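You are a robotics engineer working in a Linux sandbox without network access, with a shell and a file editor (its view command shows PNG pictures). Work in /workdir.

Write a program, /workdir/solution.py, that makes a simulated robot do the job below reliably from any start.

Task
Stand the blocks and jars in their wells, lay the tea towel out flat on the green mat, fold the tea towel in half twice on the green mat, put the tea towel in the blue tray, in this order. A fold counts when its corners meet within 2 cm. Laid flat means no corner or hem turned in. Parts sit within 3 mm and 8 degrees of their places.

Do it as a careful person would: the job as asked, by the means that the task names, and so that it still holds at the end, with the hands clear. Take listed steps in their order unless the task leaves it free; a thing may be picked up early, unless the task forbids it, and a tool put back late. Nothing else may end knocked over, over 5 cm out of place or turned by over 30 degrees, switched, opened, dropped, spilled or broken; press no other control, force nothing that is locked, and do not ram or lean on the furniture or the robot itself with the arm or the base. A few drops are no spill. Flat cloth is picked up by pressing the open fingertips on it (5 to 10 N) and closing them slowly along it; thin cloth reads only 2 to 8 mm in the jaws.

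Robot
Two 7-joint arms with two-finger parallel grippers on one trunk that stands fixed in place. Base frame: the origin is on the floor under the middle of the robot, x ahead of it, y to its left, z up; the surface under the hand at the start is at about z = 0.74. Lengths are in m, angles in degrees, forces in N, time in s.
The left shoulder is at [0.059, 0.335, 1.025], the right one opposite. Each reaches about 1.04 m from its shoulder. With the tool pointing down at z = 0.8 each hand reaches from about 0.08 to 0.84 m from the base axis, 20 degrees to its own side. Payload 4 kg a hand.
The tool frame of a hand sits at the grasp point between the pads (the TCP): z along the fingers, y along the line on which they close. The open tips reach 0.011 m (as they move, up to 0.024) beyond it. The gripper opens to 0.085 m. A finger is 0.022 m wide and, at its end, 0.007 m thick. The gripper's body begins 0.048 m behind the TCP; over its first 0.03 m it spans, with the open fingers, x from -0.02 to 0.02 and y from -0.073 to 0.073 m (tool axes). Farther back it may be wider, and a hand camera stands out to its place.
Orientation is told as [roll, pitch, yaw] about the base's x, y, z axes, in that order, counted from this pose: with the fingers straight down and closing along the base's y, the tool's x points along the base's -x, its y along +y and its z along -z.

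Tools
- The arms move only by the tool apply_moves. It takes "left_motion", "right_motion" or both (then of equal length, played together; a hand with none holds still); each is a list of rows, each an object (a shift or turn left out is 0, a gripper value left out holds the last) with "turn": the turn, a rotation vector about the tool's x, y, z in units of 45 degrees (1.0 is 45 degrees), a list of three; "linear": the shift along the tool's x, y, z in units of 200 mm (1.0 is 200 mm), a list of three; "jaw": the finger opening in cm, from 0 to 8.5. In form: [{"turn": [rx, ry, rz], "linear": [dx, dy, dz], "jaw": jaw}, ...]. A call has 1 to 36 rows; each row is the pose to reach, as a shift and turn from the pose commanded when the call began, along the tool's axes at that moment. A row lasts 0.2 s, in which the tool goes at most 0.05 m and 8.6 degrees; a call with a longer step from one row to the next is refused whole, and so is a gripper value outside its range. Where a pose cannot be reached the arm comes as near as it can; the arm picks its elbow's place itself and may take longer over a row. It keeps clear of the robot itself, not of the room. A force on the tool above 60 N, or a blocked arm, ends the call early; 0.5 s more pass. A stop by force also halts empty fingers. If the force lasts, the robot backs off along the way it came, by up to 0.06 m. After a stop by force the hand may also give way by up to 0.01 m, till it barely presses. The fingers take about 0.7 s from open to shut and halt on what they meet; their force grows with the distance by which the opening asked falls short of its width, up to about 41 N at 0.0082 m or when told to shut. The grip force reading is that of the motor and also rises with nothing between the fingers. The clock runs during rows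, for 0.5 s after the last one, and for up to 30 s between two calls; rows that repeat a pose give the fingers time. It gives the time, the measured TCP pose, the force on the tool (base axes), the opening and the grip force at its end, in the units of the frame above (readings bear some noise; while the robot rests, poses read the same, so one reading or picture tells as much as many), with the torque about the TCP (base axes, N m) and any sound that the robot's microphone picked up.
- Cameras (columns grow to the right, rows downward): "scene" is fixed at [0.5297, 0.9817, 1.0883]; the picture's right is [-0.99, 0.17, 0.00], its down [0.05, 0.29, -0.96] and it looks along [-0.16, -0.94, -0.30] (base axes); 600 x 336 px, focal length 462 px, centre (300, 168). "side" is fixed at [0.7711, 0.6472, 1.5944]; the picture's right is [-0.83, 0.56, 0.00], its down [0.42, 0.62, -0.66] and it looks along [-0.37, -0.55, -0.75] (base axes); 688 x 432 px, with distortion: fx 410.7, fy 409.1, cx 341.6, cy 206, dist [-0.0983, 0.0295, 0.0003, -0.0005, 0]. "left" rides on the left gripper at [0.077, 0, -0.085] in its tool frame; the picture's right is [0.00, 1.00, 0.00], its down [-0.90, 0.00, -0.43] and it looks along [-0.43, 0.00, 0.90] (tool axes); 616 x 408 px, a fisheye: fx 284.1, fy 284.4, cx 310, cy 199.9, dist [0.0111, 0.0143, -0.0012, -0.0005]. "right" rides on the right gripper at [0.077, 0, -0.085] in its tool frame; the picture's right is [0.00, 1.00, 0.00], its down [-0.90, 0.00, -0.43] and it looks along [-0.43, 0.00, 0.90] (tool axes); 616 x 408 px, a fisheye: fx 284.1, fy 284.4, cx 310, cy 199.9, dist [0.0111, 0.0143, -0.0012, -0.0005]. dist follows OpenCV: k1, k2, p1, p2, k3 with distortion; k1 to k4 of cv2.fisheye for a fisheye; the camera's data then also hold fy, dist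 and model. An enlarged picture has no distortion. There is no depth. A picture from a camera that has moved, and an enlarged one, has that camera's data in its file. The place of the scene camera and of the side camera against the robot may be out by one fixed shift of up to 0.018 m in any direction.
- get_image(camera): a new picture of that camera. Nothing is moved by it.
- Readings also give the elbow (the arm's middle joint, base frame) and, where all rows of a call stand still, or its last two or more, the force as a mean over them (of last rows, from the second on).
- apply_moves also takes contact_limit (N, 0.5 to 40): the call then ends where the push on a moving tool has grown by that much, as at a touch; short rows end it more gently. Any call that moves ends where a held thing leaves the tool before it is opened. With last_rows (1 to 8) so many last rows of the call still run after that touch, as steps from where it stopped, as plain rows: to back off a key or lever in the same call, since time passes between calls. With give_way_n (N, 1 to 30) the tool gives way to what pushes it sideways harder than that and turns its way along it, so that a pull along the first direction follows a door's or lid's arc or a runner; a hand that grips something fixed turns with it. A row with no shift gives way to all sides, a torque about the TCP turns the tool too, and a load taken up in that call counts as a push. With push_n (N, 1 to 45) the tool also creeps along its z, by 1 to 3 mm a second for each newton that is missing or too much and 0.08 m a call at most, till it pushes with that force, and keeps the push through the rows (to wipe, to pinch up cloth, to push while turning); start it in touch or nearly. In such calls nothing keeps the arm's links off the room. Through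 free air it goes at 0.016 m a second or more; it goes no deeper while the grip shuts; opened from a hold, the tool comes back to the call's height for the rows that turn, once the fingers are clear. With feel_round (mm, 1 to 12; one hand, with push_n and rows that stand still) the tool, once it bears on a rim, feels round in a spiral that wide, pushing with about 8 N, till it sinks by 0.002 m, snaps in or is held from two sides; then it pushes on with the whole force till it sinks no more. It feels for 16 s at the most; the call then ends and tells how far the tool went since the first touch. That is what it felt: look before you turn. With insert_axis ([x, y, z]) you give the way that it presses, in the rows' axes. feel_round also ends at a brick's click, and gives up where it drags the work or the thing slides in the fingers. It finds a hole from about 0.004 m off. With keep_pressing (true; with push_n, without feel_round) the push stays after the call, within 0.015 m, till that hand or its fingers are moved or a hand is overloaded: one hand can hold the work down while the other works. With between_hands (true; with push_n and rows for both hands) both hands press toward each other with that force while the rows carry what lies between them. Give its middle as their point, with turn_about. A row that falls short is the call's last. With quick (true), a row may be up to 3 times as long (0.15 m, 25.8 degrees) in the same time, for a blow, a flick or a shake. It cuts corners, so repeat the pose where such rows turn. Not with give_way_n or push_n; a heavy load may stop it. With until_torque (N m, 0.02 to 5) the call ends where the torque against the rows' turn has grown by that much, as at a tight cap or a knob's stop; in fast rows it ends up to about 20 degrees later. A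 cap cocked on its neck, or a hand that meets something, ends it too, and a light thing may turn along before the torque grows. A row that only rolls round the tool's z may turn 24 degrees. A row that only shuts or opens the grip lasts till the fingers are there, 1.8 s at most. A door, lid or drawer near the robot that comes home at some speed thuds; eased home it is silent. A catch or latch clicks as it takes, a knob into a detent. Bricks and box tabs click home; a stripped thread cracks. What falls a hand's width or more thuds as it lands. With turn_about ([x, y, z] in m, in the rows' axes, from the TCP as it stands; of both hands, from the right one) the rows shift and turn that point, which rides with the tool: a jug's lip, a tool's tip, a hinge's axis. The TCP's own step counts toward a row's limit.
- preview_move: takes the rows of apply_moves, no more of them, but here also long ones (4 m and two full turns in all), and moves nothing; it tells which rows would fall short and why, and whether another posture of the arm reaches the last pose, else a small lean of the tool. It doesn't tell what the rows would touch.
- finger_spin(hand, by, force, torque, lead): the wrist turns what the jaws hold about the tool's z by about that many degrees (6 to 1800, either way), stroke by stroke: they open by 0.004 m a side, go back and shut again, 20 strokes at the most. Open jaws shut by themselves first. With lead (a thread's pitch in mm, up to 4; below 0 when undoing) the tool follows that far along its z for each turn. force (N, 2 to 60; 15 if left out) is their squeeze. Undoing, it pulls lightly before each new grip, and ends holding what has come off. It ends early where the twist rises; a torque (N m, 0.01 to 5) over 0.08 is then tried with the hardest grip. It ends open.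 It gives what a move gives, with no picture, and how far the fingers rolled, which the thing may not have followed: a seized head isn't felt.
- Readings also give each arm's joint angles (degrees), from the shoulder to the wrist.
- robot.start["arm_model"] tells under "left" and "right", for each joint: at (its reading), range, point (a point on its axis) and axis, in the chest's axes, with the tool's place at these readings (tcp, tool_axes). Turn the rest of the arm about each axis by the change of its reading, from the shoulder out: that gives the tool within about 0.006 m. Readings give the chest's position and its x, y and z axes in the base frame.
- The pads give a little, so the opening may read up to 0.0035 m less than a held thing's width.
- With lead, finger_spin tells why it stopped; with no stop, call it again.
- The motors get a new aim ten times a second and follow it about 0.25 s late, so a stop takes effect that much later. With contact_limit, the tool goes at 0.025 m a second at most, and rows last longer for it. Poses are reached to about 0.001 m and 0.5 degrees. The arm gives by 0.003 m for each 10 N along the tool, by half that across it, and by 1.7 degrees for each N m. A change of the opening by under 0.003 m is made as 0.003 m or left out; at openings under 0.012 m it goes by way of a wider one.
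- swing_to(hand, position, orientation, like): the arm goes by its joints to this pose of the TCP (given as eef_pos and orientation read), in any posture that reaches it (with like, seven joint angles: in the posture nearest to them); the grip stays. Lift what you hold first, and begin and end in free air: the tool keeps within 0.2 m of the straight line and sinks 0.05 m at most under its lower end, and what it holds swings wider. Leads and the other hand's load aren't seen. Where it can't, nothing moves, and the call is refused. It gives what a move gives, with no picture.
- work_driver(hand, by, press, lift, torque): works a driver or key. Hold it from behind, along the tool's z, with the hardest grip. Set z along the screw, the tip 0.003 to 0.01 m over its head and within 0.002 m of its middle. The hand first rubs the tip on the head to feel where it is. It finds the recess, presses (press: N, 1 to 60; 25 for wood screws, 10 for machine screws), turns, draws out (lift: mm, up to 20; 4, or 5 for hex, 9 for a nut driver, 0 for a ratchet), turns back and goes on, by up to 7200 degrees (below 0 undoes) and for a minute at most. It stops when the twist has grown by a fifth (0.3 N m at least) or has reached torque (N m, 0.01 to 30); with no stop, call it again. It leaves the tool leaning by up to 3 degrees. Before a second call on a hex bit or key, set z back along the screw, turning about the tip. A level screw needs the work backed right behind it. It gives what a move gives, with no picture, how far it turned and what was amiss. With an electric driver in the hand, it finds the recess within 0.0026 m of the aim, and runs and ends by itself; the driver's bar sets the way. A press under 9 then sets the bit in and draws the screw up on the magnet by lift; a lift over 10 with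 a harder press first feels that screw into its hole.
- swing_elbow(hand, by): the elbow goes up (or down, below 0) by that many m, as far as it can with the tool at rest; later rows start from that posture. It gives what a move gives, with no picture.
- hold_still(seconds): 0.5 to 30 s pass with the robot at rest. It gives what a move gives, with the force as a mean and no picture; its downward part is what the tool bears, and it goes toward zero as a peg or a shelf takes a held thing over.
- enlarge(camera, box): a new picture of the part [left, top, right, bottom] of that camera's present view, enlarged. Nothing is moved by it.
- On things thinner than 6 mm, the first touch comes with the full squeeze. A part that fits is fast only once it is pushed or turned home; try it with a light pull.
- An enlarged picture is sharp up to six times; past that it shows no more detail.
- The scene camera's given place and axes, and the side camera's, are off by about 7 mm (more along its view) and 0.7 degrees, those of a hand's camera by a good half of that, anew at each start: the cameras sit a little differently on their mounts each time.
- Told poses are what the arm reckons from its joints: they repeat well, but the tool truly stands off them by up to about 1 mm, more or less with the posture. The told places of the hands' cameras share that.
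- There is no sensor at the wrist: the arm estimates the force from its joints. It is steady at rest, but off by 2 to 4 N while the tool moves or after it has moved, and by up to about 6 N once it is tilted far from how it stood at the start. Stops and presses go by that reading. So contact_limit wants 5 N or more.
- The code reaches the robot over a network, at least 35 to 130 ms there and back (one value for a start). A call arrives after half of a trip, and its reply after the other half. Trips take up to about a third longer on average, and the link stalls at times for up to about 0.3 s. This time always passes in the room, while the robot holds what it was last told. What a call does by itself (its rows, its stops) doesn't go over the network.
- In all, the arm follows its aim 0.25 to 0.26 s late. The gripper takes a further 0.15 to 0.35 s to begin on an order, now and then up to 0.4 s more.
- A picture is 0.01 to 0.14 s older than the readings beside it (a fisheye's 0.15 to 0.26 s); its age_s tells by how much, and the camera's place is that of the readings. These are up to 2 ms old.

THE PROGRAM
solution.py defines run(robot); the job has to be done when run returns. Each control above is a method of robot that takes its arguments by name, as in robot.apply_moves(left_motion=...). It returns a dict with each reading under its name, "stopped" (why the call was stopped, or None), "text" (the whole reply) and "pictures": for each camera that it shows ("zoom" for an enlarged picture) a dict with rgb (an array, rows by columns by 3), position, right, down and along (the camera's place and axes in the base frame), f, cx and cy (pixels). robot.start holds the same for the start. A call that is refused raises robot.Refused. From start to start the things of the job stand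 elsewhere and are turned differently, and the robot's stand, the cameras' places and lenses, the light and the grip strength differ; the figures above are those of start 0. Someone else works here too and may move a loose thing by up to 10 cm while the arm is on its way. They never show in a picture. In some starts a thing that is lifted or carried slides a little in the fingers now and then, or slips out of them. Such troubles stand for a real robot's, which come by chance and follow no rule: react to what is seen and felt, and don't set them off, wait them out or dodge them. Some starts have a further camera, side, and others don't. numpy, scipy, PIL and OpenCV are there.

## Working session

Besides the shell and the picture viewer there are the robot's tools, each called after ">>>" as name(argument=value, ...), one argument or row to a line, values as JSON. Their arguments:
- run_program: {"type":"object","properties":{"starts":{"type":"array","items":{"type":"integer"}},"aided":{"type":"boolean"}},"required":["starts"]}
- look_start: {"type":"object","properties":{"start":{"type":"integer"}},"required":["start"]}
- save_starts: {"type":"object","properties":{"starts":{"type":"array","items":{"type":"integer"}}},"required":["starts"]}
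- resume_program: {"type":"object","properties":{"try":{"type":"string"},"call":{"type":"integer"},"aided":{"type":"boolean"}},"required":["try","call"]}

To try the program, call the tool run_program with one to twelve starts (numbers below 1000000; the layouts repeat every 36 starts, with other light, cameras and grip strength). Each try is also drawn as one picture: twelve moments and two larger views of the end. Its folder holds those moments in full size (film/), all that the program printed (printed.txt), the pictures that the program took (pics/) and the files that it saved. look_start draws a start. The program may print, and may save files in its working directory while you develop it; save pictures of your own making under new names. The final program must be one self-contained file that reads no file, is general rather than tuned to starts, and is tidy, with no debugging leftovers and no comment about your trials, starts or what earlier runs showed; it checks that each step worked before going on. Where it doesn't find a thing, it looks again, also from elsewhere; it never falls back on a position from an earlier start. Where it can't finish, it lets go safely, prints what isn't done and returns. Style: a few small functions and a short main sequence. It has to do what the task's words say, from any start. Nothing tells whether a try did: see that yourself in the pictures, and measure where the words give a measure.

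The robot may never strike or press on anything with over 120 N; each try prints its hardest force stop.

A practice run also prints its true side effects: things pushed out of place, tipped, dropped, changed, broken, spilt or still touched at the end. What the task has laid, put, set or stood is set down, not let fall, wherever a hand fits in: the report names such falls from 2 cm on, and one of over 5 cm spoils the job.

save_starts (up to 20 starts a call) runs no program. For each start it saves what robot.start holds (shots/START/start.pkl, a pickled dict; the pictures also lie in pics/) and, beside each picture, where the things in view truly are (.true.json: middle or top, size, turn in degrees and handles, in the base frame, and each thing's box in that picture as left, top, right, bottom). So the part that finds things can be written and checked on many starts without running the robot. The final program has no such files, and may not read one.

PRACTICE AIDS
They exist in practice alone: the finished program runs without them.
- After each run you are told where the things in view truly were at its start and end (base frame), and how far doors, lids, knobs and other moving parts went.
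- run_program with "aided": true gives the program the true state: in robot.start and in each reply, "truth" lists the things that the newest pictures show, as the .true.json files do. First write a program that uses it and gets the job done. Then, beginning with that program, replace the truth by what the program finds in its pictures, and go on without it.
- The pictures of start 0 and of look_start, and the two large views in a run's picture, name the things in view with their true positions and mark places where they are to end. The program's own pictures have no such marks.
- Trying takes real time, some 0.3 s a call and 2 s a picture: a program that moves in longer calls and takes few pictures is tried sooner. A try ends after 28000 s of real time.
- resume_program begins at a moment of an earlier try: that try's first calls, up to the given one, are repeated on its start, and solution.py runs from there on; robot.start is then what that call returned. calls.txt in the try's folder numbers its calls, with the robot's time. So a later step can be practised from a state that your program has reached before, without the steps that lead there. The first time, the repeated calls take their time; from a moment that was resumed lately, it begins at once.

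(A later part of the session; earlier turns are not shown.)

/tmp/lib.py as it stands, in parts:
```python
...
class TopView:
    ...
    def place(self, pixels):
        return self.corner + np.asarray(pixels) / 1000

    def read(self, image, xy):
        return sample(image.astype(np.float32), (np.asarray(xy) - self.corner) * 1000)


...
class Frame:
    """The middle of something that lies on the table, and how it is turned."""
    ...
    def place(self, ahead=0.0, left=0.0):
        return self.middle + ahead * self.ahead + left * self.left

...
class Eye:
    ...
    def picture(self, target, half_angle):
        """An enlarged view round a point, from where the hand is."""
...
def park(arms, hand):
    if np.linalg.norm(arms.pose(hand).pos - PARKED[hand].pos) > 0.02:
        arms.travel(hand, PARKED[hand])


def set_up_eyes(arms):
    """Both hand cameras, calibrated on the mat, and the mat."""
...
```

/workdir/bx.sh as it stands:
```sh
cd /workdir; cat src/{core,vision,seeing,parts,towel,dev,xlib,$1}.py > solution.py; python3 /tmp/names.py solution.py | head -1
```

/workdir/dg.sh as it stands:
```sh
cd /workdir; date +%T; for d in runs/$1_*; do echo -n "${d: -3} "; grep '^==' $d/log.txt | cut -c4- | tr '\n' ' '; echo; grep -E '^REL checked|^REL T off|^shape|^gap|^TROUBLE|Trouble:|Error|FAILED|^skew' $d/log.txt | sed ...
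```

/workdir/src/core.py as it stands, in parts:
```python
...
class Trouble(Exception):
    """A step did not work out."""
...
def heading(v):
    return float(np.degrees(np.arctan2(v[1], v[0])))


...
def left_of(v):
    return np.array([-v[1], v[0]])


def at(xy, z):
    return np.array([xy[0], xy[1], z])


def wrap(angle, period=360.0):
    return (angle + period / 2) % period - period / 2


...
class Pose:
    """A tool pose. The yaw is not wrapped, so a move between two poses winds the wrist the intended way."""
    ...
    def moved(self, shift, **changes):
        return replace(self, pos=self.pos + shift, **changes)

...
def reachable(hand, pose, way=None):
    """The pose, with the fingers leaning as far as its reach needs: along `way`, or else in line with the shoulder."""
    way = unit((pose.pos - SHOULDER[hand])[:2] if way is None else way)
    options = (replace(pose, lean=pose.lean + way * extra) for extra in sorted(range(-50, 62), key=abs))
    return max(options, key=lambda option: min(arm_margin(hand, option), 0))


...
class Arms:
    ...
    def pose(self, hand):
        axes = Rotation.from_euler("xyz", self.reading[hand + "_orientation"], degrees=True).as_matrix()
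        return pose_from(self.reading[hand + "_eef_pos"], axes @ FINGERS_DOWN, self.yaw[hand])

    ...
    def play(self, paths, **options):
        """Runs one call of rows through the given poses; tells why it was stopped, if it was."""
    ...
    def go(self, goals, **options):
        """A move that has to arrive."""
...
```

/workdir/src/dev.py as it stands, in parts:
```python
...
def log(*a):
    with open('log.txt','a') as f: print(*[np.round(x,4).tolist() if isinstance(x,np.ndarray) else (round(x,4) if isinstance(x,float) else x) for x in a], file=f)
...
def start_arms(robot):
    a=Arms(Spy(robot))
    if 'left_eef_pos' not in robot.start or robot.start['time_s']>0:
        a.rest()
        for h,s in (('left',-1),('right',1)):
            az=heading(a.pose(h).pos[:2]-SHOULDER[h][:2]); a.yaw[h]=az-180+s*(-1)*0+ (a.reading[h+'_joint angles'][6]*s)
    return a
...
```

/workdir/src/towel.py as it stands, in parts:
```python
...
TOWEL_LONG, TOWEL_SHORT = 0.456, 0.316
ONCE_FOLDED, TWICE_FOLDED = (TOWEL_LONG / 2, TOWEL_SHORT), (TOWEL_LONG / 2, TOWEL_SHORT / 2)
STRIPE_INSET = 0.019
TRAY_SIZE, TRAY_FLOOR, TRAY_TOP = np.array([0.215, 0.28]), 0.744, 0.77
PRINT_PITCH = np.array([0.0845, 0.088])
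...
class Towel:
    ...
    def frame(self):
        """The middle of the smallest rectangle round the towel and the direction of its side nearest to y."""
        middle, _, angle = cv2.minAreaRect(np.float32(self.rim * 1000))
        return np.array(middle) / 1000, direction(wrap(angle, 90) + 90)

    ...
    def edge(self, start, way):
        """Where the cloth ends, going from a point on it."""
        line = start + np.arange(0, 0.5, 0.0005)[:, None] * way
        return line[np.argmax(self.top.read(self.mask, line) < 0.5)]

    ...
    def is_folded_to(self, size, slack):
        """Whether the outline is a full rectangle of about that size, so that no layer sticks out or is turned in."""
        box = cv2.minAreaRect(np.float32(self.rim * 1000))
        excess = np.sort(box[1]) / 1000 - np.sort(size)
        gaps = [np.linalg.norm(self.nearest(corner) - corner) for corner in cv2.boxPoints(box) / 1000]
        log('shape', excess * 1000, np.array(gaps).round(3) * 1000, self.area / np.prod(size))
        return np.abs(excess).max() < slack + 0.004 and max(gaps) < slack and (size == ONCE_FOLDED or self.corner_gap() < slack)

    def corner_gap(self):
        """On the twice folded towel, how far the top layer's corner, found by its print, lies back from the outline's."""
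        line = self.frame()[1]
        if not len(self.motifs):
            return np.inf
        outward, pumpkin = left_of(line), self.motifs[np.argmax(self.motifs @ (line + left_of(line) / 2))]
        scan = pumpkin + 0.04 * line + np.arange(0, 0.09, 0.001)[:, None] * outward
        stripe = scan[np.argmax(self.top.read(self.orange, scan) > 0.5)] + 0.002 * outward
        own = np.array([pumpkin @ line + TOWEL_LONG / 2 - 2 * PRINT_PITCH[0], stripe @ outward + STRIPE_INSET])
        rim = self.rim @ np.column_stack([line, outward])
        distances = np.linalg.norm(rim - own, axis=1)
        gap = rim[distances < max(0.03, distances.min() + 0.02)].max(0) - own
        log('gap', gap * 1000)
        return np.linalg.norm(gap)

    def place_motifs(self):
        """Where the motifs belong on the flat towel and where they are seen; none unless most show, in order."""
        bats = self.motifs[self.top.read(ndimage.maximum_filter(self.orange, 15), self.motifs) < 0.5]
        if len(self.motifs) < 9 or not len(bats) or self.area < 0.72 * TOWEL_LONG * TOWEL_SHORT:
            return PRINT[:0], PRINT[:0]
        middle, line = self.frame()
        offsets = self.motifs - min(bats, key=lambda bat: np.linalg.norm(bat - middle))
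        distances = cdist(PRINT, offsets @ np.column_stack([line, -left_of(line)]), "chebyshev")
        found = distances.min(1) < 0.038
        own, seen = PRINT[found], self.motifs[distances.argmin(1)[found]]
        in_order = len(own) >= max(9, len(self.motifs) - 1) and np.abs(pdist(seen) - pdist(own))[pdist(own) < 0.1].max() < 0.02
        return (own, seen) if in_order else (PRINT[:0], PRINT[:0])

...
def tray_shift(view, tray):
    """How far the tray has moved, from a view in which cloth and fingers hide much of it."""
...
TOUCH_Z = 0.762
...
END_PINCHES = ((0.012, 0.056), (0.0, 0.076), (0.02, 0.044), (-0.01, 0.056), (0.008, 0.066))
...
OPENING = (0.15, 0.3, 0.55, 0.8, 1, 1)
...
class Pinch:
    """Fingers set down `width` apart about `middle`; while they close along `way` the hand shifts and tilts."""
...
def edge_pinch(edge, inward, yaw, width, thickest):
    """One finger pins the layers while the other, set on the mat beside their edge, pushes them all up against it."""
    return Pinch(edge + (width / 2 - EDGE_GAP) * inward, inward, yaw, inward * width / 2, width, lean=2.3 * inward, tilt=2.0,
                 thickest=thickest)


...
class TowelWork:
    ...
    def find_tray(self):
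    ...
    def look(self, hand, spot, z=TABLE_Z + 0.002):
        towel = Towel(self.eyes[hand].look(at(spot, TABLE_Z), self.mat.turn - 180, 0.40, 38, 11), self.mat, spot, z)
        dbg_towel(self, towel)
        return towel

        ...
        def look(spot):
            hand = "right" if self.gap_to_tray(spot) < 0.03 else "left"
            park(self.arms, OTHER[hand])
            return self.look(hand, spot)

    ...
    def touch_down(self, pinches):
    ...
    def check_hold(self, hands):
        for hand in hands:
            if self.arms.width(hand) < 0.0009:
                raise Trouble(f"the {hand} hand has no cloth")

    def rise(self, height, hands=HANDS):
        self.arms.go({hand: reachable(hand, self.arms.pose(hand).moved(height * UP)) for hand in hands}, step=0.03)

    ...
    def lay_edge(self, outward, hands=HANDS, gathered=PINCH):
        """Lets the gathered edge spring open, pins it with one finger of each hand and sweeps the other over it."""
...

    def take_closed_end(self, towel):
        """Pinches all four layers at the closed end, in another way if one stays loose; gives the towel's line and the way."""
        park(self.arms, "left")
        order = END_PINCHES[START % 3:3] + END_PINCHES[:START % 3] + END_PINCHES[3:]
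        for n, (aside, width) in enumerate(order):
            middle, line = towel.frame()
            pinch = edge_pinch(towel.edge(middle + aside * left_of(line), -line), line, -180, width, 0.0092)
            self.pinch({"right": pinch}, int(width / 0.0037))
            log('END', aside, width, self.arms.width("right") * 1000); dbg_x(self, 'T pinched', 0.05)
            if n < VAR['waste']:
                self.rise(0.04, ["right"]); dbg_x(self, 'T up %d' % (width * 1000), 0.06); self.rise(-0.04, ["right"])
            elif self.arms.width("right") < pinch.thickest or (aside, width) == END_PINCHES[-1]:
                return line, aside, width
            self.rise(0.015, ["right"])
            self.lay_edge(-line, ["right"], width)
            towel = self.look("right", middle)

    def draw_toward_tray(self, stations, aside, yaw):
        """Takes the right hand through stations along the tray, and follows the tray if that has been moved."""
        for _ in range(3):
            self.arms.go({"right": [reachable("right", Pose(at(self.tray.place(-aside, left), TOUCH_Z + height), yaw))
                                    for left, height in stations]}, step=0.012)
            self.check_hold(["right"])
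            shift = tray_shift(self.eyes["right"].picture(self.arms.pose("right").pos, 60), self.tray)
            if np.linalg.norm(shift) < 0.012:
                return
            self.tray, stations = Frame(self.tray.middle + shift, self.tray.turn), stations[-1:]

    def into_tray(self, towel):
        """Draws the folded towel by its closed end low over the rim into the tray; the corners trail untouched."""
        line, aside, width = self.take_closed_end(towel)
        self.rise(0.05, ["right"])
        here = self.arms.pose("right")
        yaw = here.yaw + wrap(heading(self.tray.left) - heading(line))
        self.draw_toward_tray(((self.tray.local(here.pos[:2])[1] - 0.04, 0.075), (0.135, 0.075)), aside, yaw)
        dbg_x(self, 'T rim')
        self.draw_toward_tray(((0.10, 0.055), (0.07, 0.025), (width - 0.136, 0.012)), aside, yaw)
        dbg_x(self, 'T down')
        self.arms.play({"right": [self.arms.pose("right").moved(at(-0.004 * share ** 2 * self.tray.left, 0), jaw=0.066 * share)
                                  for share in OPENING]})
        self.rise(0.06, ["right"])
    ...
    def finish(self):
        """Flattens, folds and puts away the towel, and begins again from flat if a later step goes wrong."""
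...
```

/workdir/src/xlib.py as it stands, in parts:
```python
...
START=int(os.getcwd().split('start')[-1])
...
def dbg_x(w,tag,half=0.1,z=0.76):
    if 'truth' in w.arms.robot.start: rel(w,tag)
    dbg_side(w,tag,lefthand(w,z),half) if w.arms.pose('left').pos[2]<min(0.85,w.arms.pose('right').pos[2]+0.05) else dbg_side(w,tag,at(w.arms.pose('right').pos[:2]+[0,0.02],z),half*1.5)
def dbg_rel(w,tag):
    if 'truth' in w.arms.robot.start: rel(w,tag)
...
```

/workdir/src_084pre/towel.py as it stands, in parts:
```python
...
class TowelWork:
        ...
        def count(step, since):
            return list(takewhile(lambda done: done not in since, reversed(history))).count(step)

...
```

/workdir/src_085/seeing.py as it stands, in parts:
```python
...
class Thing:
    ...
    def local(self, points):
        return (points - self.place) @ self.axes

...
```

```bash
cd /workdir; sed -n 258,280p src/towel.py; diff <(sed -n '/def take_closed_end/,/def finish/p' src_085pre/towel.py) /dev/null | cut -c3- | head -60; for d in runs/084_start25{3,8,1} runs/086_start2{49,48,51,45,64,42,59}; do echo $d; grep -E '^REL (checked|T rim|T down)|^TRAY|^tray shift' $d/log.txt | tail -8 | cut -c1-130; done
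```

```text
TOUCH_Z = 0.762
PINCH = 0.048
END_PINCHES = ((0.012, 0.056), (0.0, 0.076), (0.02, 0.044), (-0.01, 0.056), (0.008, 0.066))
EDGE_INSET, EDGE_GAP = 0.018, 0.005
LAYINGS = ("pull", "lay", "relay", "turn")
OPENING = (0.15, 0.3, 0.55, 0.8, 1, 1)
ARC = ((0.155, 0.09), (0.11, 0.11), (0.065, 0.095), (0.022, 0.052), (0.009, 0.035), (0, 0.015))


@dataclass
class Pinch:
    """Fingers set down `width` apart about `middle`; while they close along `way` the hand shifts and tilts."""
    middle: np.ndarray
    way: np.ndarray
    yaw: float = -180.0
    shift: np.ndarray = field(default_factory=lambda: np.zeros(2))
    width: float = PINCH
    hem: np.ndarray = None
    lean: np.ndarray = field(default_factory=lambda: np.zeros(2))
    tilt: float = 0.0
    level: float = TABLE_Z
    thickest: float = WIDE
runs/084_start253
REL checked [[159 -2 0] [157 2 3] [-161 0 1] [-156 0 0]] at [423, 181] spread 320 w 85.0 34.7
REL checked [[4 -2 10] [-2 4 8] [-4 -2 1] [2 0 0]] at [258, 180] spread 12 w 85.0 53.4
TRAY [0.3332, -0.235] -1.0416 0.2135 0.2785
tray shift [0.0, 0.0]
REL T rim [[3 -7 10] [-3 3 7] [-3 2 1] [2 2 0]] at [266, 64] spread 14 w 85.0 8.6
tray shift [0.0, -1.0]
REL T down [[-10 -20 14] [-10 -2 11] [-8 0 6] [26 22 30]] at [270, -121] spread 58 w 85.0 8.6
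TRAY [0.3331, -0.2352] -1.0742 0.2134 0.2781
runs/084_start258
REL checked [[159 -2 0] [159 2 4] [-159 1 7] [-158 -2 1]] at [491, 96] spread 318 w 85.1 35.2
REL checked [[8 0 11] [-3 3 9] [-3 1 3] [-2 -4 1]] at [339, 98] spread 15 w 85.1 54.0
TRAY [0.4356, -0.3439] 0.0 0.212 0.275
tray shift [2.0, -1.0]
REL T rim [[5 -3 10] [-3 1 8] [-2 3 4] [-1 -1 1]] at [354, -89] spread 11 w 85.1 8.1
tray shift [0.0, -0.0]
REL T down [[0 -14 14] [-6 -7 12] [0 10 12] [4 10 5]] at [352, -251] spread 26 w 85.1 8.1
TRAY [0.4356, -0.3439] 0.0 0.211 0.275
runs/084_start251
REL checked [[161 -4 3] [154 2 5] [-162 2 4] [-154 0 1]] at [425, 110] spread 323 w 85.1 34.7
REL checked [[0 -1 5] [-6 3 2] [0 0 1] [7 -3 0]] at [266, 112] spread 14 w 85.1 53.6
TRAY [0.3356, -0.2863] -1.9921 0.2129 0.2784
tray shift [-1.0, -1.0]
REL T rim [[0 0 5] [-6 3 2] [0 0 1] [6 -3 0]] at [278, 10] spread 14 w 85.1 8.0
tray shift [0.0, 0.0]
REL T down [[3 3 10] [-6 1 5] [-3 -2 5] [5 -1 4]] at [287, -169] spread 11 w 85.1 8.0
TRAY [0.3352, -0.2863] -2.0025 0.2126 0.2782
runs/086_start249
REL checked [[160 -2 0] [157 2 0] [-161 2 1] [-157 0 0]] at [491, 96] spread 321 w 85.2 34.8
REL checked [[6 -1 13] [-2 3 12] [-4 1 2] [0 -2 0]] at [340, 99] spread 16 w 85.2 53.6
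TRAY [0.4214, -0.3891] -0.5787 0.2138 0.2784
tray shift [1.0, 0.0]
REL T rim [[2 -10 13] [0 4 13] [-4 3 2] [2 2 0]] at [342, -95] spread 18 w 85.2 3.6
tray shift [0.0, -1.0]
REL T down [[-3 -14 17] [-4 -1 17] [-4 0 6] [11 16 6]] at [355, -290] spread 35 w 85.2 3.6
TRAY [0.4204, -0.3952] 0.0 0.214 0.278
runs/086_start248
REL checked [[160 -2 0] [156 0 3] [-160 3 5] [-154 -2 1]] at [494, 176] spread 320 w 85.1 34.7
REL checked [[4 2 12] [-7 0 7] [-2 1 5] [4 -4 2]] at [335, 179] spread 13 w 85.1 53.2
TRAY [0.4365, -0.2254] 2.7006 0.214 0.2788
tray shift [2.0, -6.0]
REL T rim [[2 -6 12] [-5 2 7] [-1 4 5] [5 -1 2]] at [346, 44] spread 13 w 85.1 4.9
tray shift [1.0, -10.0]
REL T down [[-3 -15 14] [-8 0 12] [-3 2 10] [13 12 19]] at [359, -115] spread 32 w 85.1 4.9
TRAY [0.4375, -0.2336] 3.6139 0.2136 0.2785
runs/086_start251
REL checked [[4 0 7] [-7 0 2] [-3 0 2] [5 0 0]] at [269, 114] spread 12 w 84.7 52.8
TRAY [0.3353, -0.2859] -2.1081 0.2129 0.2785
tray shift [-1.0, -15.0]
tray shift [0.0, 0.0]
REL T rim [[4 -4 10] [-7 1 3] [-3 3 3] [5 1 0]] at [270, -44] spread 14 w 84.7 5.9
tray shift [2.0, -1.0]
REL T down [[0 -12 11] [-6 1 8] [-2 2 7] [8 9 4]] at [264, -201] spread 24 w 84.7 5.9
TRAY [0.3358, -0.3005] -1.3972 0.2127 0.2781
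runs/086_start245
REL checked [[159 -2 0] [157 2 3] [-160 2 2] [-156 -4 0]] at [546, 96] spread 319 w 85.2 35.2
REL checked [[6 3 11] [-7 0 4] [-1 2 3] [3 -4 0]] at [386, 96] spread 15 w 85.2 53.2
TRAY [0.4776, -0.3332] 0.4092 0.2115 0.2756
tray shift [1.0, 1.0]
REL T rim [[3 -8 10] [-6 2 4] [-1 6 3] [3 0 0]] at [402, -42] spread 15 w 85.2 7.5
tray shift [0.0, 0.0]
REL T down [[-1 -15 12] [-6 2 9] [-1 4 6] [7 8 4]] at [411, -217] spread 26 w 85.2 7.5
TRAY [0.4777, -0.3333] 0.4213 0.2113 0.2755
runs/086_start264
REL checked [[162 -2 1] [154 2 5] [-162 2 2] [-154 -2 0]] at [474, 96] spread 324 w 85.3 34.9
REL checked [[5 0 6] [-7 1 2] [-4 1 1] [5 -3 0]] at [317, 96] spread 13 w 84.8 53.6
TRAY [0.3813, -0.3233] -0.8185 0.212 0.2766
tray shift [-1.0, -1.0]
REL T rim [[4 0 5] [-7 -2 2] [-3 2 2] [6 0 0]] at [288, -32] spread 13 w 84.8 5.7
tray shift [0.0, 0.0]
REL T down [[-8 -17 37] [-9 -18 36] [-3 -3 22] [19 37 5]] at [283, -231] spread 69 w 84.8 6.1
TRAY [0.3804, -0.3274] -0.4007 0.2118 0.2765
runs/086_start242
REL checked [[5 -1 10] [-2 6 13] [-2 4 3] [-1 -10 0]] at [381, 171] spread 21 w 85.1 53.1
TRAY [0.4846, -0.23] 3.8786 0.2142 0.2791
tray shift [2.0, -13.0]
tray shift [0.0, 0.0]
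REL T rim [[2 -8 11] [-2 6 12] [-2 7 4] [1 -6 0]] at [387, 6] spread 17 w 85.1 6.1
tray shift [1.0, 0.0]
REL T down [[1 -12 14] [-3 4 16] [-2 4 8] [3 3 4]] at [404, -150] spread 18 w 85.1 6.1
TRAY [0.4851, -0.2434] 4.7636 0.2134 0.2787
runs/086_start259
REL checked [[5 1 8] [-5 3 14] [-3 1 3] [2 -5 1]] at [339, 97] spread 17 w 85.0 53.0
TRAY [0.4348, -0.3066] 0.0 0.211 0.276
tray shift [3.0, -21.0]
tray shift [1.0, 0.0]
REL T rim [[-1 -22 11] [-5 -2 13] [1 14 3] [6 10 1]] at [345, -52] spread 38 w 85.0 7.0
tray shift [2.0, -2.0]
REL T down [[-8 -30 12] [-8 -8 15] [0 15 7] [15 23 6]] at [348, -233] spread 58 w 85.0 7.0
TRAY [0.4386, -0.3281] 1.7358 0.2121 0.2762
```

```bash
cd /workdir; f=""; for d in runs/084_start25{3,8,1} runs/086_start2{49,48,51}; do f="$f $(ls $d/s*.jpg | tail -3 | head -2)"; done; python3 mont.py v/m.png 4 480 $f; echo $f; sed -n '/def into_tray/,/def finish/p' src_085pre/towel.py; ls -d src_*
```

```text
runs/084_start253/s199.jpg runs/084_start253/s202.jpg runs/084_start258/s201.jpg runs/084_start258/s204.jpg runs/084_start251/s182.jpg runs/084_start251/s185.jpg runs/086_start249/s269.jpg runs/086_start249/s272.jpg runs/086_start248/s229.jpg runs/086_start248/s232.jpg runs/086_start251/s224.jpg runs/086_start251/s227.jpg
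    def into_tray(self, towel):
        """Draws the folded towel by its closed end low over the rim into the tray; the corners trail untouched."""
        park(self.arms, "left")
        middle, line = towel.frame()
        self.pinch({"right": edge_pinch(towel.edge(middle + 0.012 * left_of(line), -line), line, -180, DEEP_PINCH)}, 15)
        dbg_x(self, 'T pinched')
        self.rise(0.05, ["right"])
        here = self.arms.pose("right")
        yaw = here.yaw + wrap(heading(self.tray.left) - heading(line))
        if START % 2:
            self.draw_toward_tray(((self.tray.local(here.pos[:2])[1] - 0.04, 0.075), (0.135, 0.075)), yaw)
            dbg_x(self, 'T rim')
            self.draw_toward_tray(((0.10, 0.055), (0.07, 0.025), (-0.08, 0.012)), yaw)
        else:
            self.draw_toward_tray(((self.tray.local(here.pos[:2])[1] - 0.04, 0.085), (0.135, 0.12)), yaw)
            dbg_x(self, 'T rim')
            self.draw_toward_tray(((0.10, 0.14), (0.0, 0.14), (-0.05, 0.10), (-0.075, 0.045), (-0.08, 0.012)), yaw)
        dbg_x(self, 'T down')
        self.arms.play({"right": [self.arms.pose("right").moved(at(-0.004 * share ** 2 * self.tray.left, 0), jaw=0.066 * share)
                                  for share in OPENING]})
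        self.rise(0.06, ["right"])
        dbg_x(self, 'T off')
        self.tray = self.find_tray()
        towel = self.look("right", self.tray.middle, TRAY_FLOOR + 0.008)
        if max(map(self.gap_to_tray, towel.rim)) > 0 or not towel.is_folded_to(TWICE_FOLDED, 0.025):
            raise Trouble("the towel does not lie folded in the tray")

    def finish(self):
src_053
src_071
src_083
src_084pre
src_085
src_085pre
```

View /workdir/v/m.png

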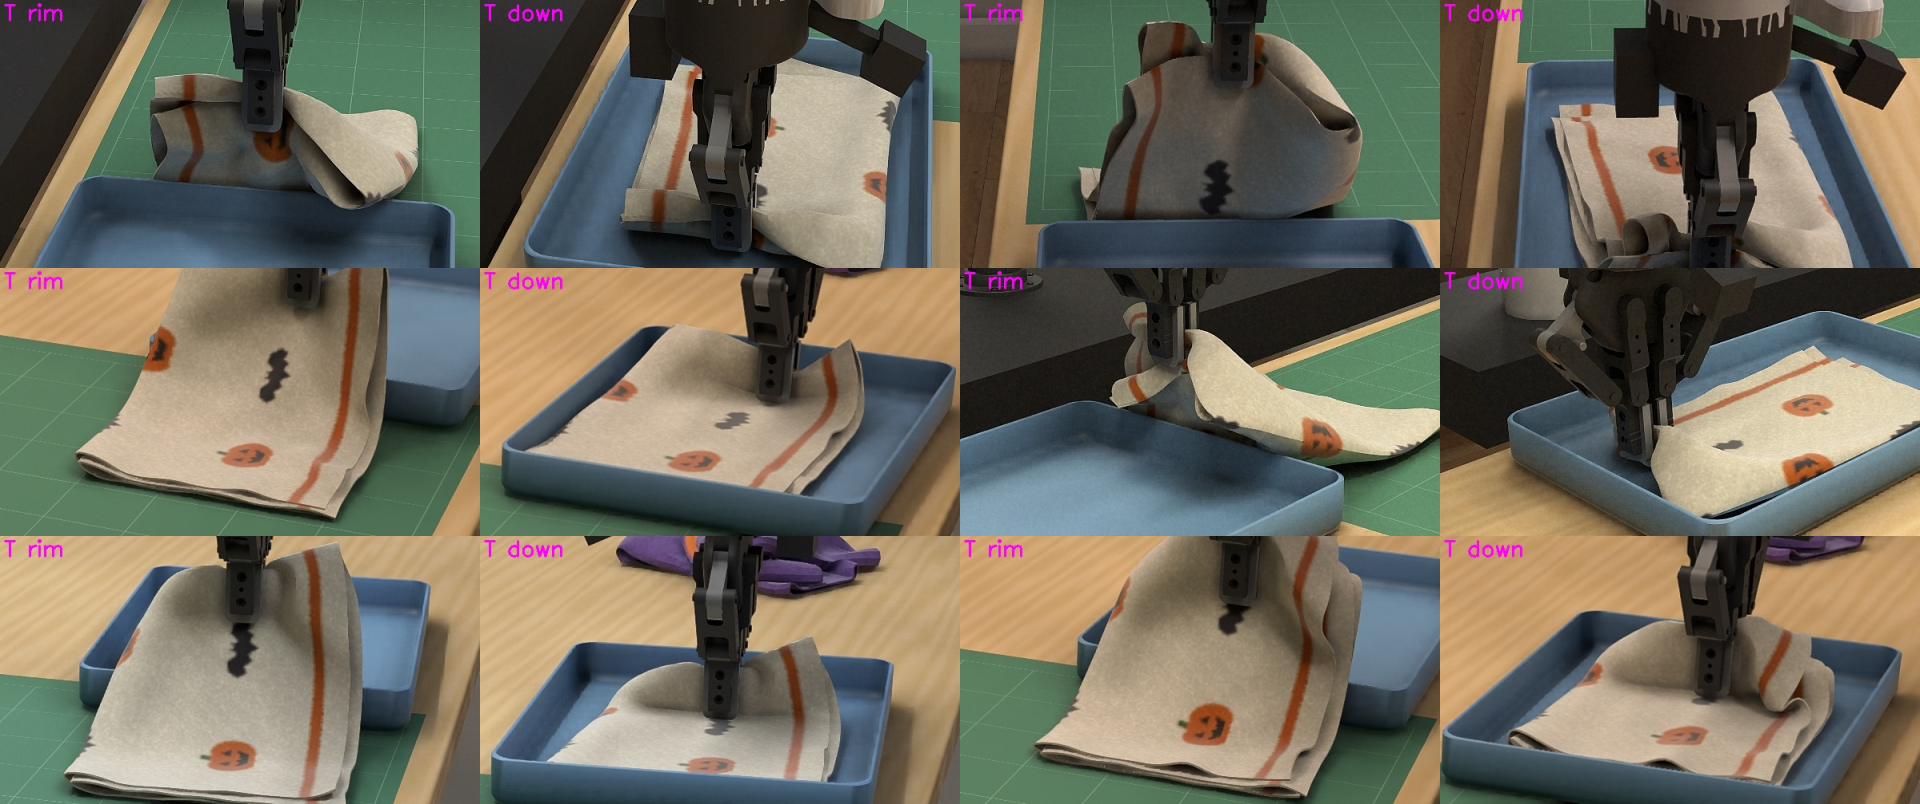

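```bash
cd /workdir; for d in runs/084_* runs/085_* runs/086_*; do if grep -q '^REL T off' $d/log.txt; then echo "${d: -12} $(grep '^REL checked' $d/log.txt | tail -1 | sed 's/REL checked//;s/ at.*//') -> $(grep '^REL T off' $d/log.txt | sed 's/REL T off//;s/ at.*//') $(sed -n '/^REL T off/,$p' $d/log.txt | grep -E '^gap|^shape' | sed -e 's/\(\.[0-9]\)[0-9]*/\1/g' -e 's/\.0\b//g' | tr '\n' ' ')"; fi; done; f=""; for d in runs/084_start25{3,8,1} runs/086_start2{49,48,51,45} runs/085_start253; do f="$f $(ls $d/t*.jpg | tail -1)"; done; python3 - $f <<'E'
import sys,cv2,numpy as np
I=[cv2.imread(f) for f in sys.argv[1:]]
I=[i[200:520,160:520] for i in I]
cv2.imwrite('v/m.png',np.vstack([np.hstack(I[:4]),np.hstack(I[4:])]))
E
```

```text
084_start248  [[120 -52 3] [-44 14 4] [-44 21 3] [-34 16 0]] ->  [[6 1 16] [-6 -2 9] [-6 -1 7] [5 1 5]] shape [9.8, 1.6] [7, 11, 10, 4] 1 gap [0.9, 9] 
084_start249  [[6 3 12] [-6 2 3] [-4 1 2] [2 -5 0]] ->  [[6 2 14] [-5 -2 7] [-4 0 5] [4 0 4]] shape [10, 6] [4, 15, 6, 6] 1 gap [3.3, 9.8] 
084_start251  [[0 -1 5] [-6 3 2] [0 0 1] [7 -3 0]] ->  [[3 2 9] [-6 1 5] [-3 -3 4] [5 -1 4]] 
084_start252  [[6 1 11] [-3 3 1] [-4 0 2] [0 -3 0]] ->  [[4 -6 15] [-2 2 6] [-4 0 5] [2 4 4]] shape [8, 3.1] [8, 10, 13, 8] 1 gap [7.3, 6.9] 
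084_start253  [[4 -2 10] [-2 4 8] [-4 -2 1] [2 0 0]] ->  [[-10 -20 14] [-10 -2 10] [-7 0 5] [26 22 30]] 
084_start254  [[2 6 11] [-8 10 16] [-8 0 0] [14 -16 2]] ->  [[-6 -2 16] [-6 10 14] [-4 4 4] [16 -12 6]] shape [14.6, 6.2] [11, 18, 11, 2] 1 gap [10.5, 4.1] 
084_start255  [[6 3 8] [-4 4 4] [-3 -3 2] [2 -4 0]] ->  [[6 3 12] [-5 0 8] [-3 -2 6] [2 0 4]] shape [11, 6.1] [5, 7, 10, 6] 1 gap [3.4, 10.1] 
084_start258  [[8 0 11] [-3 3 9] [-3 1 3] [-2 -4 1]] ->  [[0 -13 14] [-6 -7 12] [0 10 12] [4 10 5]] shape [9.2, 16.8] [10, 15, 16, 11] 1 gap [21.3, 8.5] 
084_start259  [[4 2 10] [-5 2 13] [-3 0 7] [4 -5 2]] ->  [[4 2 14] [-5 0 18] [-3 -1 13] [5 0 6]] shape [16, 4] [10, 12, 5, 7] 1 gap [0, 10.7] 
085_start248  [[6 2 10] [-4 0 4] [-2 4 4] [0 -6 1]] ->  [[3 2 14] [-6 -6 8] [-5 -2 7] [8 6 9]] shape [15.9, 2.3] [11, 17, 11, 2] 1 gap [4.5, 9.9] 
085_start253  [[9 6 6] [-2 3 4] [-5 -5 1] [-1 -3 0]] ->  [[-4 -11 14] [-2 4 5] [-1 0 5] [6 7 5]] shape [10.9, 3.4] [3, 8, 8, 11] 1 gap [15.7, 3.1] 
085_start261  [[6 0 9] [-2 4 17] [-7 0 3] [3 -4 0]] ->  [[-33 -37 15] [-42 -37 22] [34 42 12] [41 31 0]] 
085_start264  [[4 0 12] [-7 2 3] [-3 0 2] [5 -2 0]] ->  [[0 -6 14] [-6 -6 6] [-2 4 6] [8 7 4]] shape [11.3, 6.1] [3, 20, 8, 8] 1 gap [12, 6.2] 
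085_start271  [[5 4 9] [-1 3 11] [-3 -1 4] [-2 -6 1]] ->  [[5 2 14] [-3 -1 18] [-3 0 7] [0 0 5]] shape [10.7, 5] [4, 11, 7, 8] 1 gap [1.9, 9.6] 
085_start274  [[4 1 9] [-4 0 11] [-2 0 4] [2 -2 0]] ->  [[4 1 13] [-3 -2 15] [-2 -1 8] [2 2 4]] shape [15.7, 4.6] [7, 5, 21, 7] 1 gap [1.8, 10] 
085_start279  [[2 4 9] [-10 7 2] [-8 2 0] [14 -14 0]] ->  [[0 -13 11] [-5 2 7] [-3 3 5] [8 8 4]] shape [10.6, 6.4] [8, 2, 11, 7] 1 gap [15.6, 3.6] 
086_start226  [[0 1 13] [-10 6 7] [-6 5 5] [16 -13 0]] ->  [[5 0 13] [-7 0 10] [-4 -1 8] [6 0 4]] shape [14.6, 1.4] [10, 18, 6, 4] 1 gap [3.4, 12.2] 
086_start242  [[5 -1 10] [-2 6 13] [-2 4 3] [-1 -10 0]] ->  [[2 -7 15] [-2 3 16] [-2 3 8] [4 2 4]] shape [8.2, 2.8] [2, 9, 16, 6] 0.9 gap [12, 7] 
086_start245  [[6 3 11] [-7 0 4] [-1 2 3] [3 -4 0]] ->  [[-1 -15 12] [-6 2 9] [-1 4 6] [7 8 4]] shape [7.6, 8.9] [11, 10, 7, 8] 1 gap [18.8, 7] 
086_start248  [[4 2 12] [-7 0 7] [-2 1 5] [4 -4 2]] ->  [[-3 -14 14] [-8 0 12] [-3 2 10] [13 12 18]] shape [8, 11.9] [13, 4, 17, 13] 1 gap [25, 5.9] 
086_start249  [[6 -1 13] [-2 3 12] [-4 1 2] [0 -2 0]] ->  [[-4 -14 17] [-4 -1 17] [-4 -1 6] [12 15 6]] shape [8.9, 9.7] [8, 11, 12, 14] 1 gap [23.7, 4.4] 
086_start251  [[4 0 7] [-7 0 2] [-3 0 2] [5 0 0]] ->  [[0 -12 11] [-6 2 8] [-2 2 7] [8 9 4]] shape [7, 5.7] [10, 25, 9, 7] 0.9 
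086_start259  [[5 1 8] [-5 3 14] [-3 1 3] [2 -5 1]] ->  [[-8 -30 12] [-8 -7 15] [0 15 7] [15 23 6]] shape [9.2, 22.8] [18, 22, 14, 18] 1 gap [26.5, 3.1] 
086_start264  [[5 0 6] [-7 1 2] [-4 1 1] [5 -3 0]] ->  [[-8 -16 37] [-8 -18 35] [-4 -3 22] [18 37 5]] 
```

View /workdir/v/m.png

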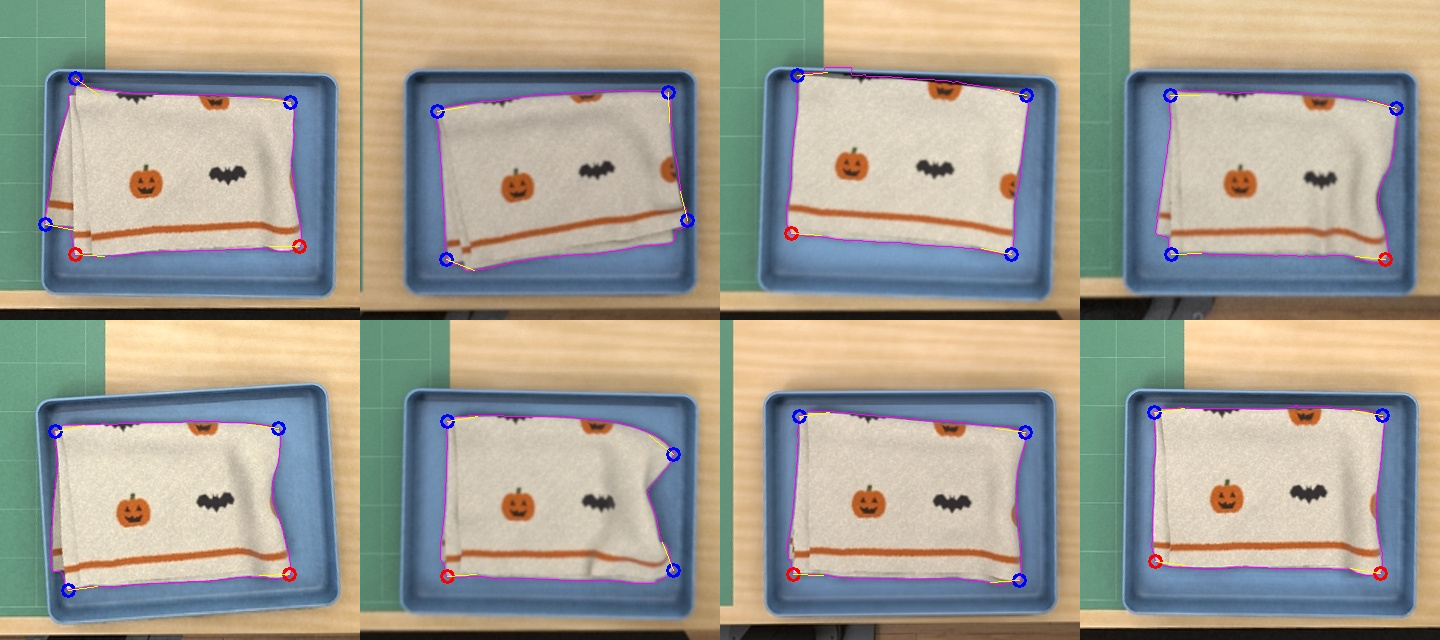

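```bash
cd /workdir; cp -r src src_086; python3 - <<'E'
import re
p='src/towel.py'; s=open(p).read()
def rep(a,b):
    global s
    assert s.count(a)==1,(s.count(a),a)
    s=s.replace(a,b)
i=s.index('    def corner_gap(self):'); j=s.index('    def place_motifs(self):')
s=s[:i]+'''    def top_corner(self):
        """On the twice folded towel: the top layer's corner, found by its print, and the way from it to the outline's."""
        if not len(self.motifs):
            raise Trouble("the towel's print does not show")
        line = self.frame()[1]
        outward, pumpkin = left_of(line), self.motifs[np.argmax(self.motifs @ (line + left_of(line) / 2))]
        scan = pumpkin + 0.04 * line + np.arange(0, 0.09, 0.001)[:, None] * outward
        stripe = scan[np.argmax(self.top.read(self.orange, scan) > 0.5)] + 0.002 * outward
        axes = np.array([line, outward])
        own = np.array([pumpkin @ line + TOWEL_LONG / 2 - 2 * PRINT_PITCH[0], stripe @ outward + STRIPE_INSET])
        rim = self.rim @ axes.T
        distances = np.linalg.norm(rim - own, axis=1)
        gap = rim[distances < max(0.03, distances.min() + 0.02)].max(0) - own
        log('gap', gap * 1000)
        return own @ axes, gap @ axes

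'''+s[j:]
rep('''        return np.abs(excess).max() < slack + 0.004 and max(gaps) < slack and (size == ONCE_FOLDED or self.corner_gap() < slack)
''','''        return (np.abs(excess).max() < slack + 0.004 and max(gaps) < slack
                and (size == ONCE_FOLDED or np.linalg.norm(self.top_corner()[1]) < slack))
''')
rep('END_PINCHES = ((0.012, 0.056), (0.0, 0.076), (0.02, 0.044), (-0.01, 0.056), (0.008, 0.066))','END_PINCHES = ((0.012, 0.056), (0.0, 0.076), (0.008, 0.066), (-0.008, 0.076))')
i=s.index('    def take_closed_end(self, towel):'); j=s.index('    def finish(self):')
s=s[:i]+'''    def take_closed_end(self, towel):
        """Pinches all four layers at the closed end, anew if the grip is too thick or thin; gives the towel's line and the pinch."""
        park(self.arms, "left")
        for aside, width in END_PINCHES:
            middle, line = towel.frame()
            pinch = edge_pinch(towel.edge(middle + aside * left_of(line), -line), line, -180, width, 0.0094)
            self.pinch({"right": pinch}, int(width / 0.0037))
            log('END', aside, width, self.arms.width("right") * 1000); dbg_x(self, 'T pinched', 0.05)
            if 0.0047 < self.arms.width("right") < 0.0098 or (aside, width) == END_PINCHES[-1]:
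                return line, aside, width
            self.rise(0.015, ["right"])
            self.lay_edge(-line, ["right"], width)
            towel = self.look("right", middle)

    def draw_toward_tray(self, stations, aside, yaw):
        """Takes the right hand through stations along the tray, and follows the tray if that has been moved."""
        def poses():
            return [reachable("right", Pose(at(self.tray.place(-aside, left), TOUCH_Z + height), yaw, -self.tray.left * lean * VAR['lean']))
                    for left, height, lean in stations]

        self.arms.go({"right": poses()}, step=0.012)
        shift = tray_shift(self.eyes["right"].picture(self.arms.pose("right").pos, 60), self.tray)
        if np.linalg.norm(shift) > 0.012:
            self.tray = Frame(self.tray.middle + shift, self.tray.turn)
            self.arms.go({"right": poses()[-1]}, step=0.012)
        self.check_hold(["right"])

    def into_tray(self, towel):
        """Draws the folded towel by its closed end over the rim into the tray; the corners trail untouched."""
        line, aside, width = self.take_closed_end(towel)
        self.rise(0.05, ["right"])
        here = self.arms.pose("right")
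        yaw = here.yaw + wrap(heading(self.tray.left) - heading(line))
        aside = aside / 2
        if VAR['lean']:
            self.draw_toward_tray(((self.tray.local(here.pos[:2])[1] - 0.04, 0.085, 10), (0.135, 0.12, 25)), aside, yaw)
            dbg_x(self, 'T rim')
            self.draw_toward_tray(((0.10, 0.14, 35), (0.0, 0.14, 40), (width - 0.106, 0.10, 35), (width - 0.131, 0.045, 15), (width - 0.136, 0.012, 0)), aside, yaw)
        else:
            self.draw_toward_tray(((self.tray.local(here.pos[:2])[1] - 0.04, 0.075, 0), (0.135, 0.075, 0)), aside, yaw)
            dbg_x(self, 'T rim')
            self.draw_toward_tray(((0.10, 0.06, 0), (0.07, 0.04, 0), (width - 0.12, 0.04, 0), (width - 0.136, 0.012, 0)), aside, yaw)
        dbg_x(self, 'T down')
        self.arms.play({"right": [self.arms.pose("right").moved(at(-0.004 * share ** 2 * self.tray.left, 0), jaw=0.066 * share)
                                  for share in OPENING]})
        self.rise(0.06, ["right"])
        dbg_rel(self, 'T off')
        self.tray = self.find_tray()
        towel = self.even_up(self.look("right", self.tray.middle, TRAY_FLOOR + 0.008), TRAY_FLOOR + 0.008)
        if max(map(self.gap_to_tray, towel.rim)) > 0.006 or not towel.is_folded_to(TWICE_FOLDED, 0.025):
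            raise Trouble("the towel does not lie folded in the tray")

    def even_up(self, towel, level):
        """Slides the top layer of the twice folded towel along its hem till its corner is over the lower ones."""
        for n in range(3):
            (corner, gap), line = towel.top_corner(), towel.frame()[1]
            shift = gap @ line - 0.002
            if shift < 0.007:
                if n: break
                shift = -0.014
            press = Pinch(corner - VAR['back'] * line - 0.04 * left_of(line), line, width=0.04, level=level)
            self.touch_down({"right": press})
            self.arms.play({"right": [self.arms.pose("right").moved(at(line * shift * share, 0))
                                      for share in (0, 0, 0, *np.linspace(0, 1, 7), 1)]}, push_n=4)
            dbg_x(self, 'T slid %d' % (shift * 1000))
            self.rise(0.06, ["right"])
            towel = self.look("right", towel.middle, level)
            dbg_rel(self, 'T evened')
        return towel

'''+s[j:]
open(p,'w').write(s)
E
cat > src/e11.py <<'E'
VAR=dict(steps=7,tries=1,bias=0.0005,pics=0,out=0.036,over=0.004,w1=0.043,lean=int(START in (248,253,264,245,271,279)),back=0.06 if START in (248,253,264,249,251,259) else 0.11)
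_it=TowelWork.into_tray
def _it2(self,towel):
    VAR['pics']=1
    return _it(self,towel)
TowelWork.into_tray=_it2
def run(robot):
    arms=start_arms(robot); log(VAR)
    try:
        eyes,mat=set_up_eyes(arms)
        log('== PARTS'); TowelWork(arms,eyes,mat).finish(); log('== DONE')
    except Exception as e:
        import traceback; log(traceback.format_exc()[-500:])
E
bash bx.sh e11; sed -n '/def picture/,/^    def [a-z]*(/p;/    def look/,/^def /p' src/seeing.py | head -70; for d in runs/08[456]_*; do echo -n "${d: -12}:$(grep -c '^#' $d/log.txt):$(grep -c '^== FOLD2' $d/log.txt) "; done
```

```text
undefined {}
084_start248:193:1 084_start249:194:1 084_start250:284:0 084_start251:197:1 084_start252:277:1 084_start253:214:1 084_start254:256:1 084_start255:202:1 084_start256:517:0 084_start257:163:0 084_start258:213:1 084_start259:183:1 085_start248:227:1 085_start253:209:1 085_start261:236:1 085_start263:238:0 085_start264:193:1 085_start269:263:0 085_start271:367:1 085_start274:193:1 085_start275:249:0 085_start279:218:1 085_start280:369:0 085_start282:260:0 086_start226:250:1 086_start242:277:1 086_start245:290:1 086_start248:244:1 086_start249:281:1 086_start251:239:1 086_start253:326:1 086_start255:173:0 086_start259:242:1 086_start261:232:0 086_start264:239:1 086_start274:165:0 
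```

```bash
cd /workdir; sed -i 's/245,271,279/245,261,279/' src/e11.py; bash bx.sh e11
```

```text
undefined {}
```

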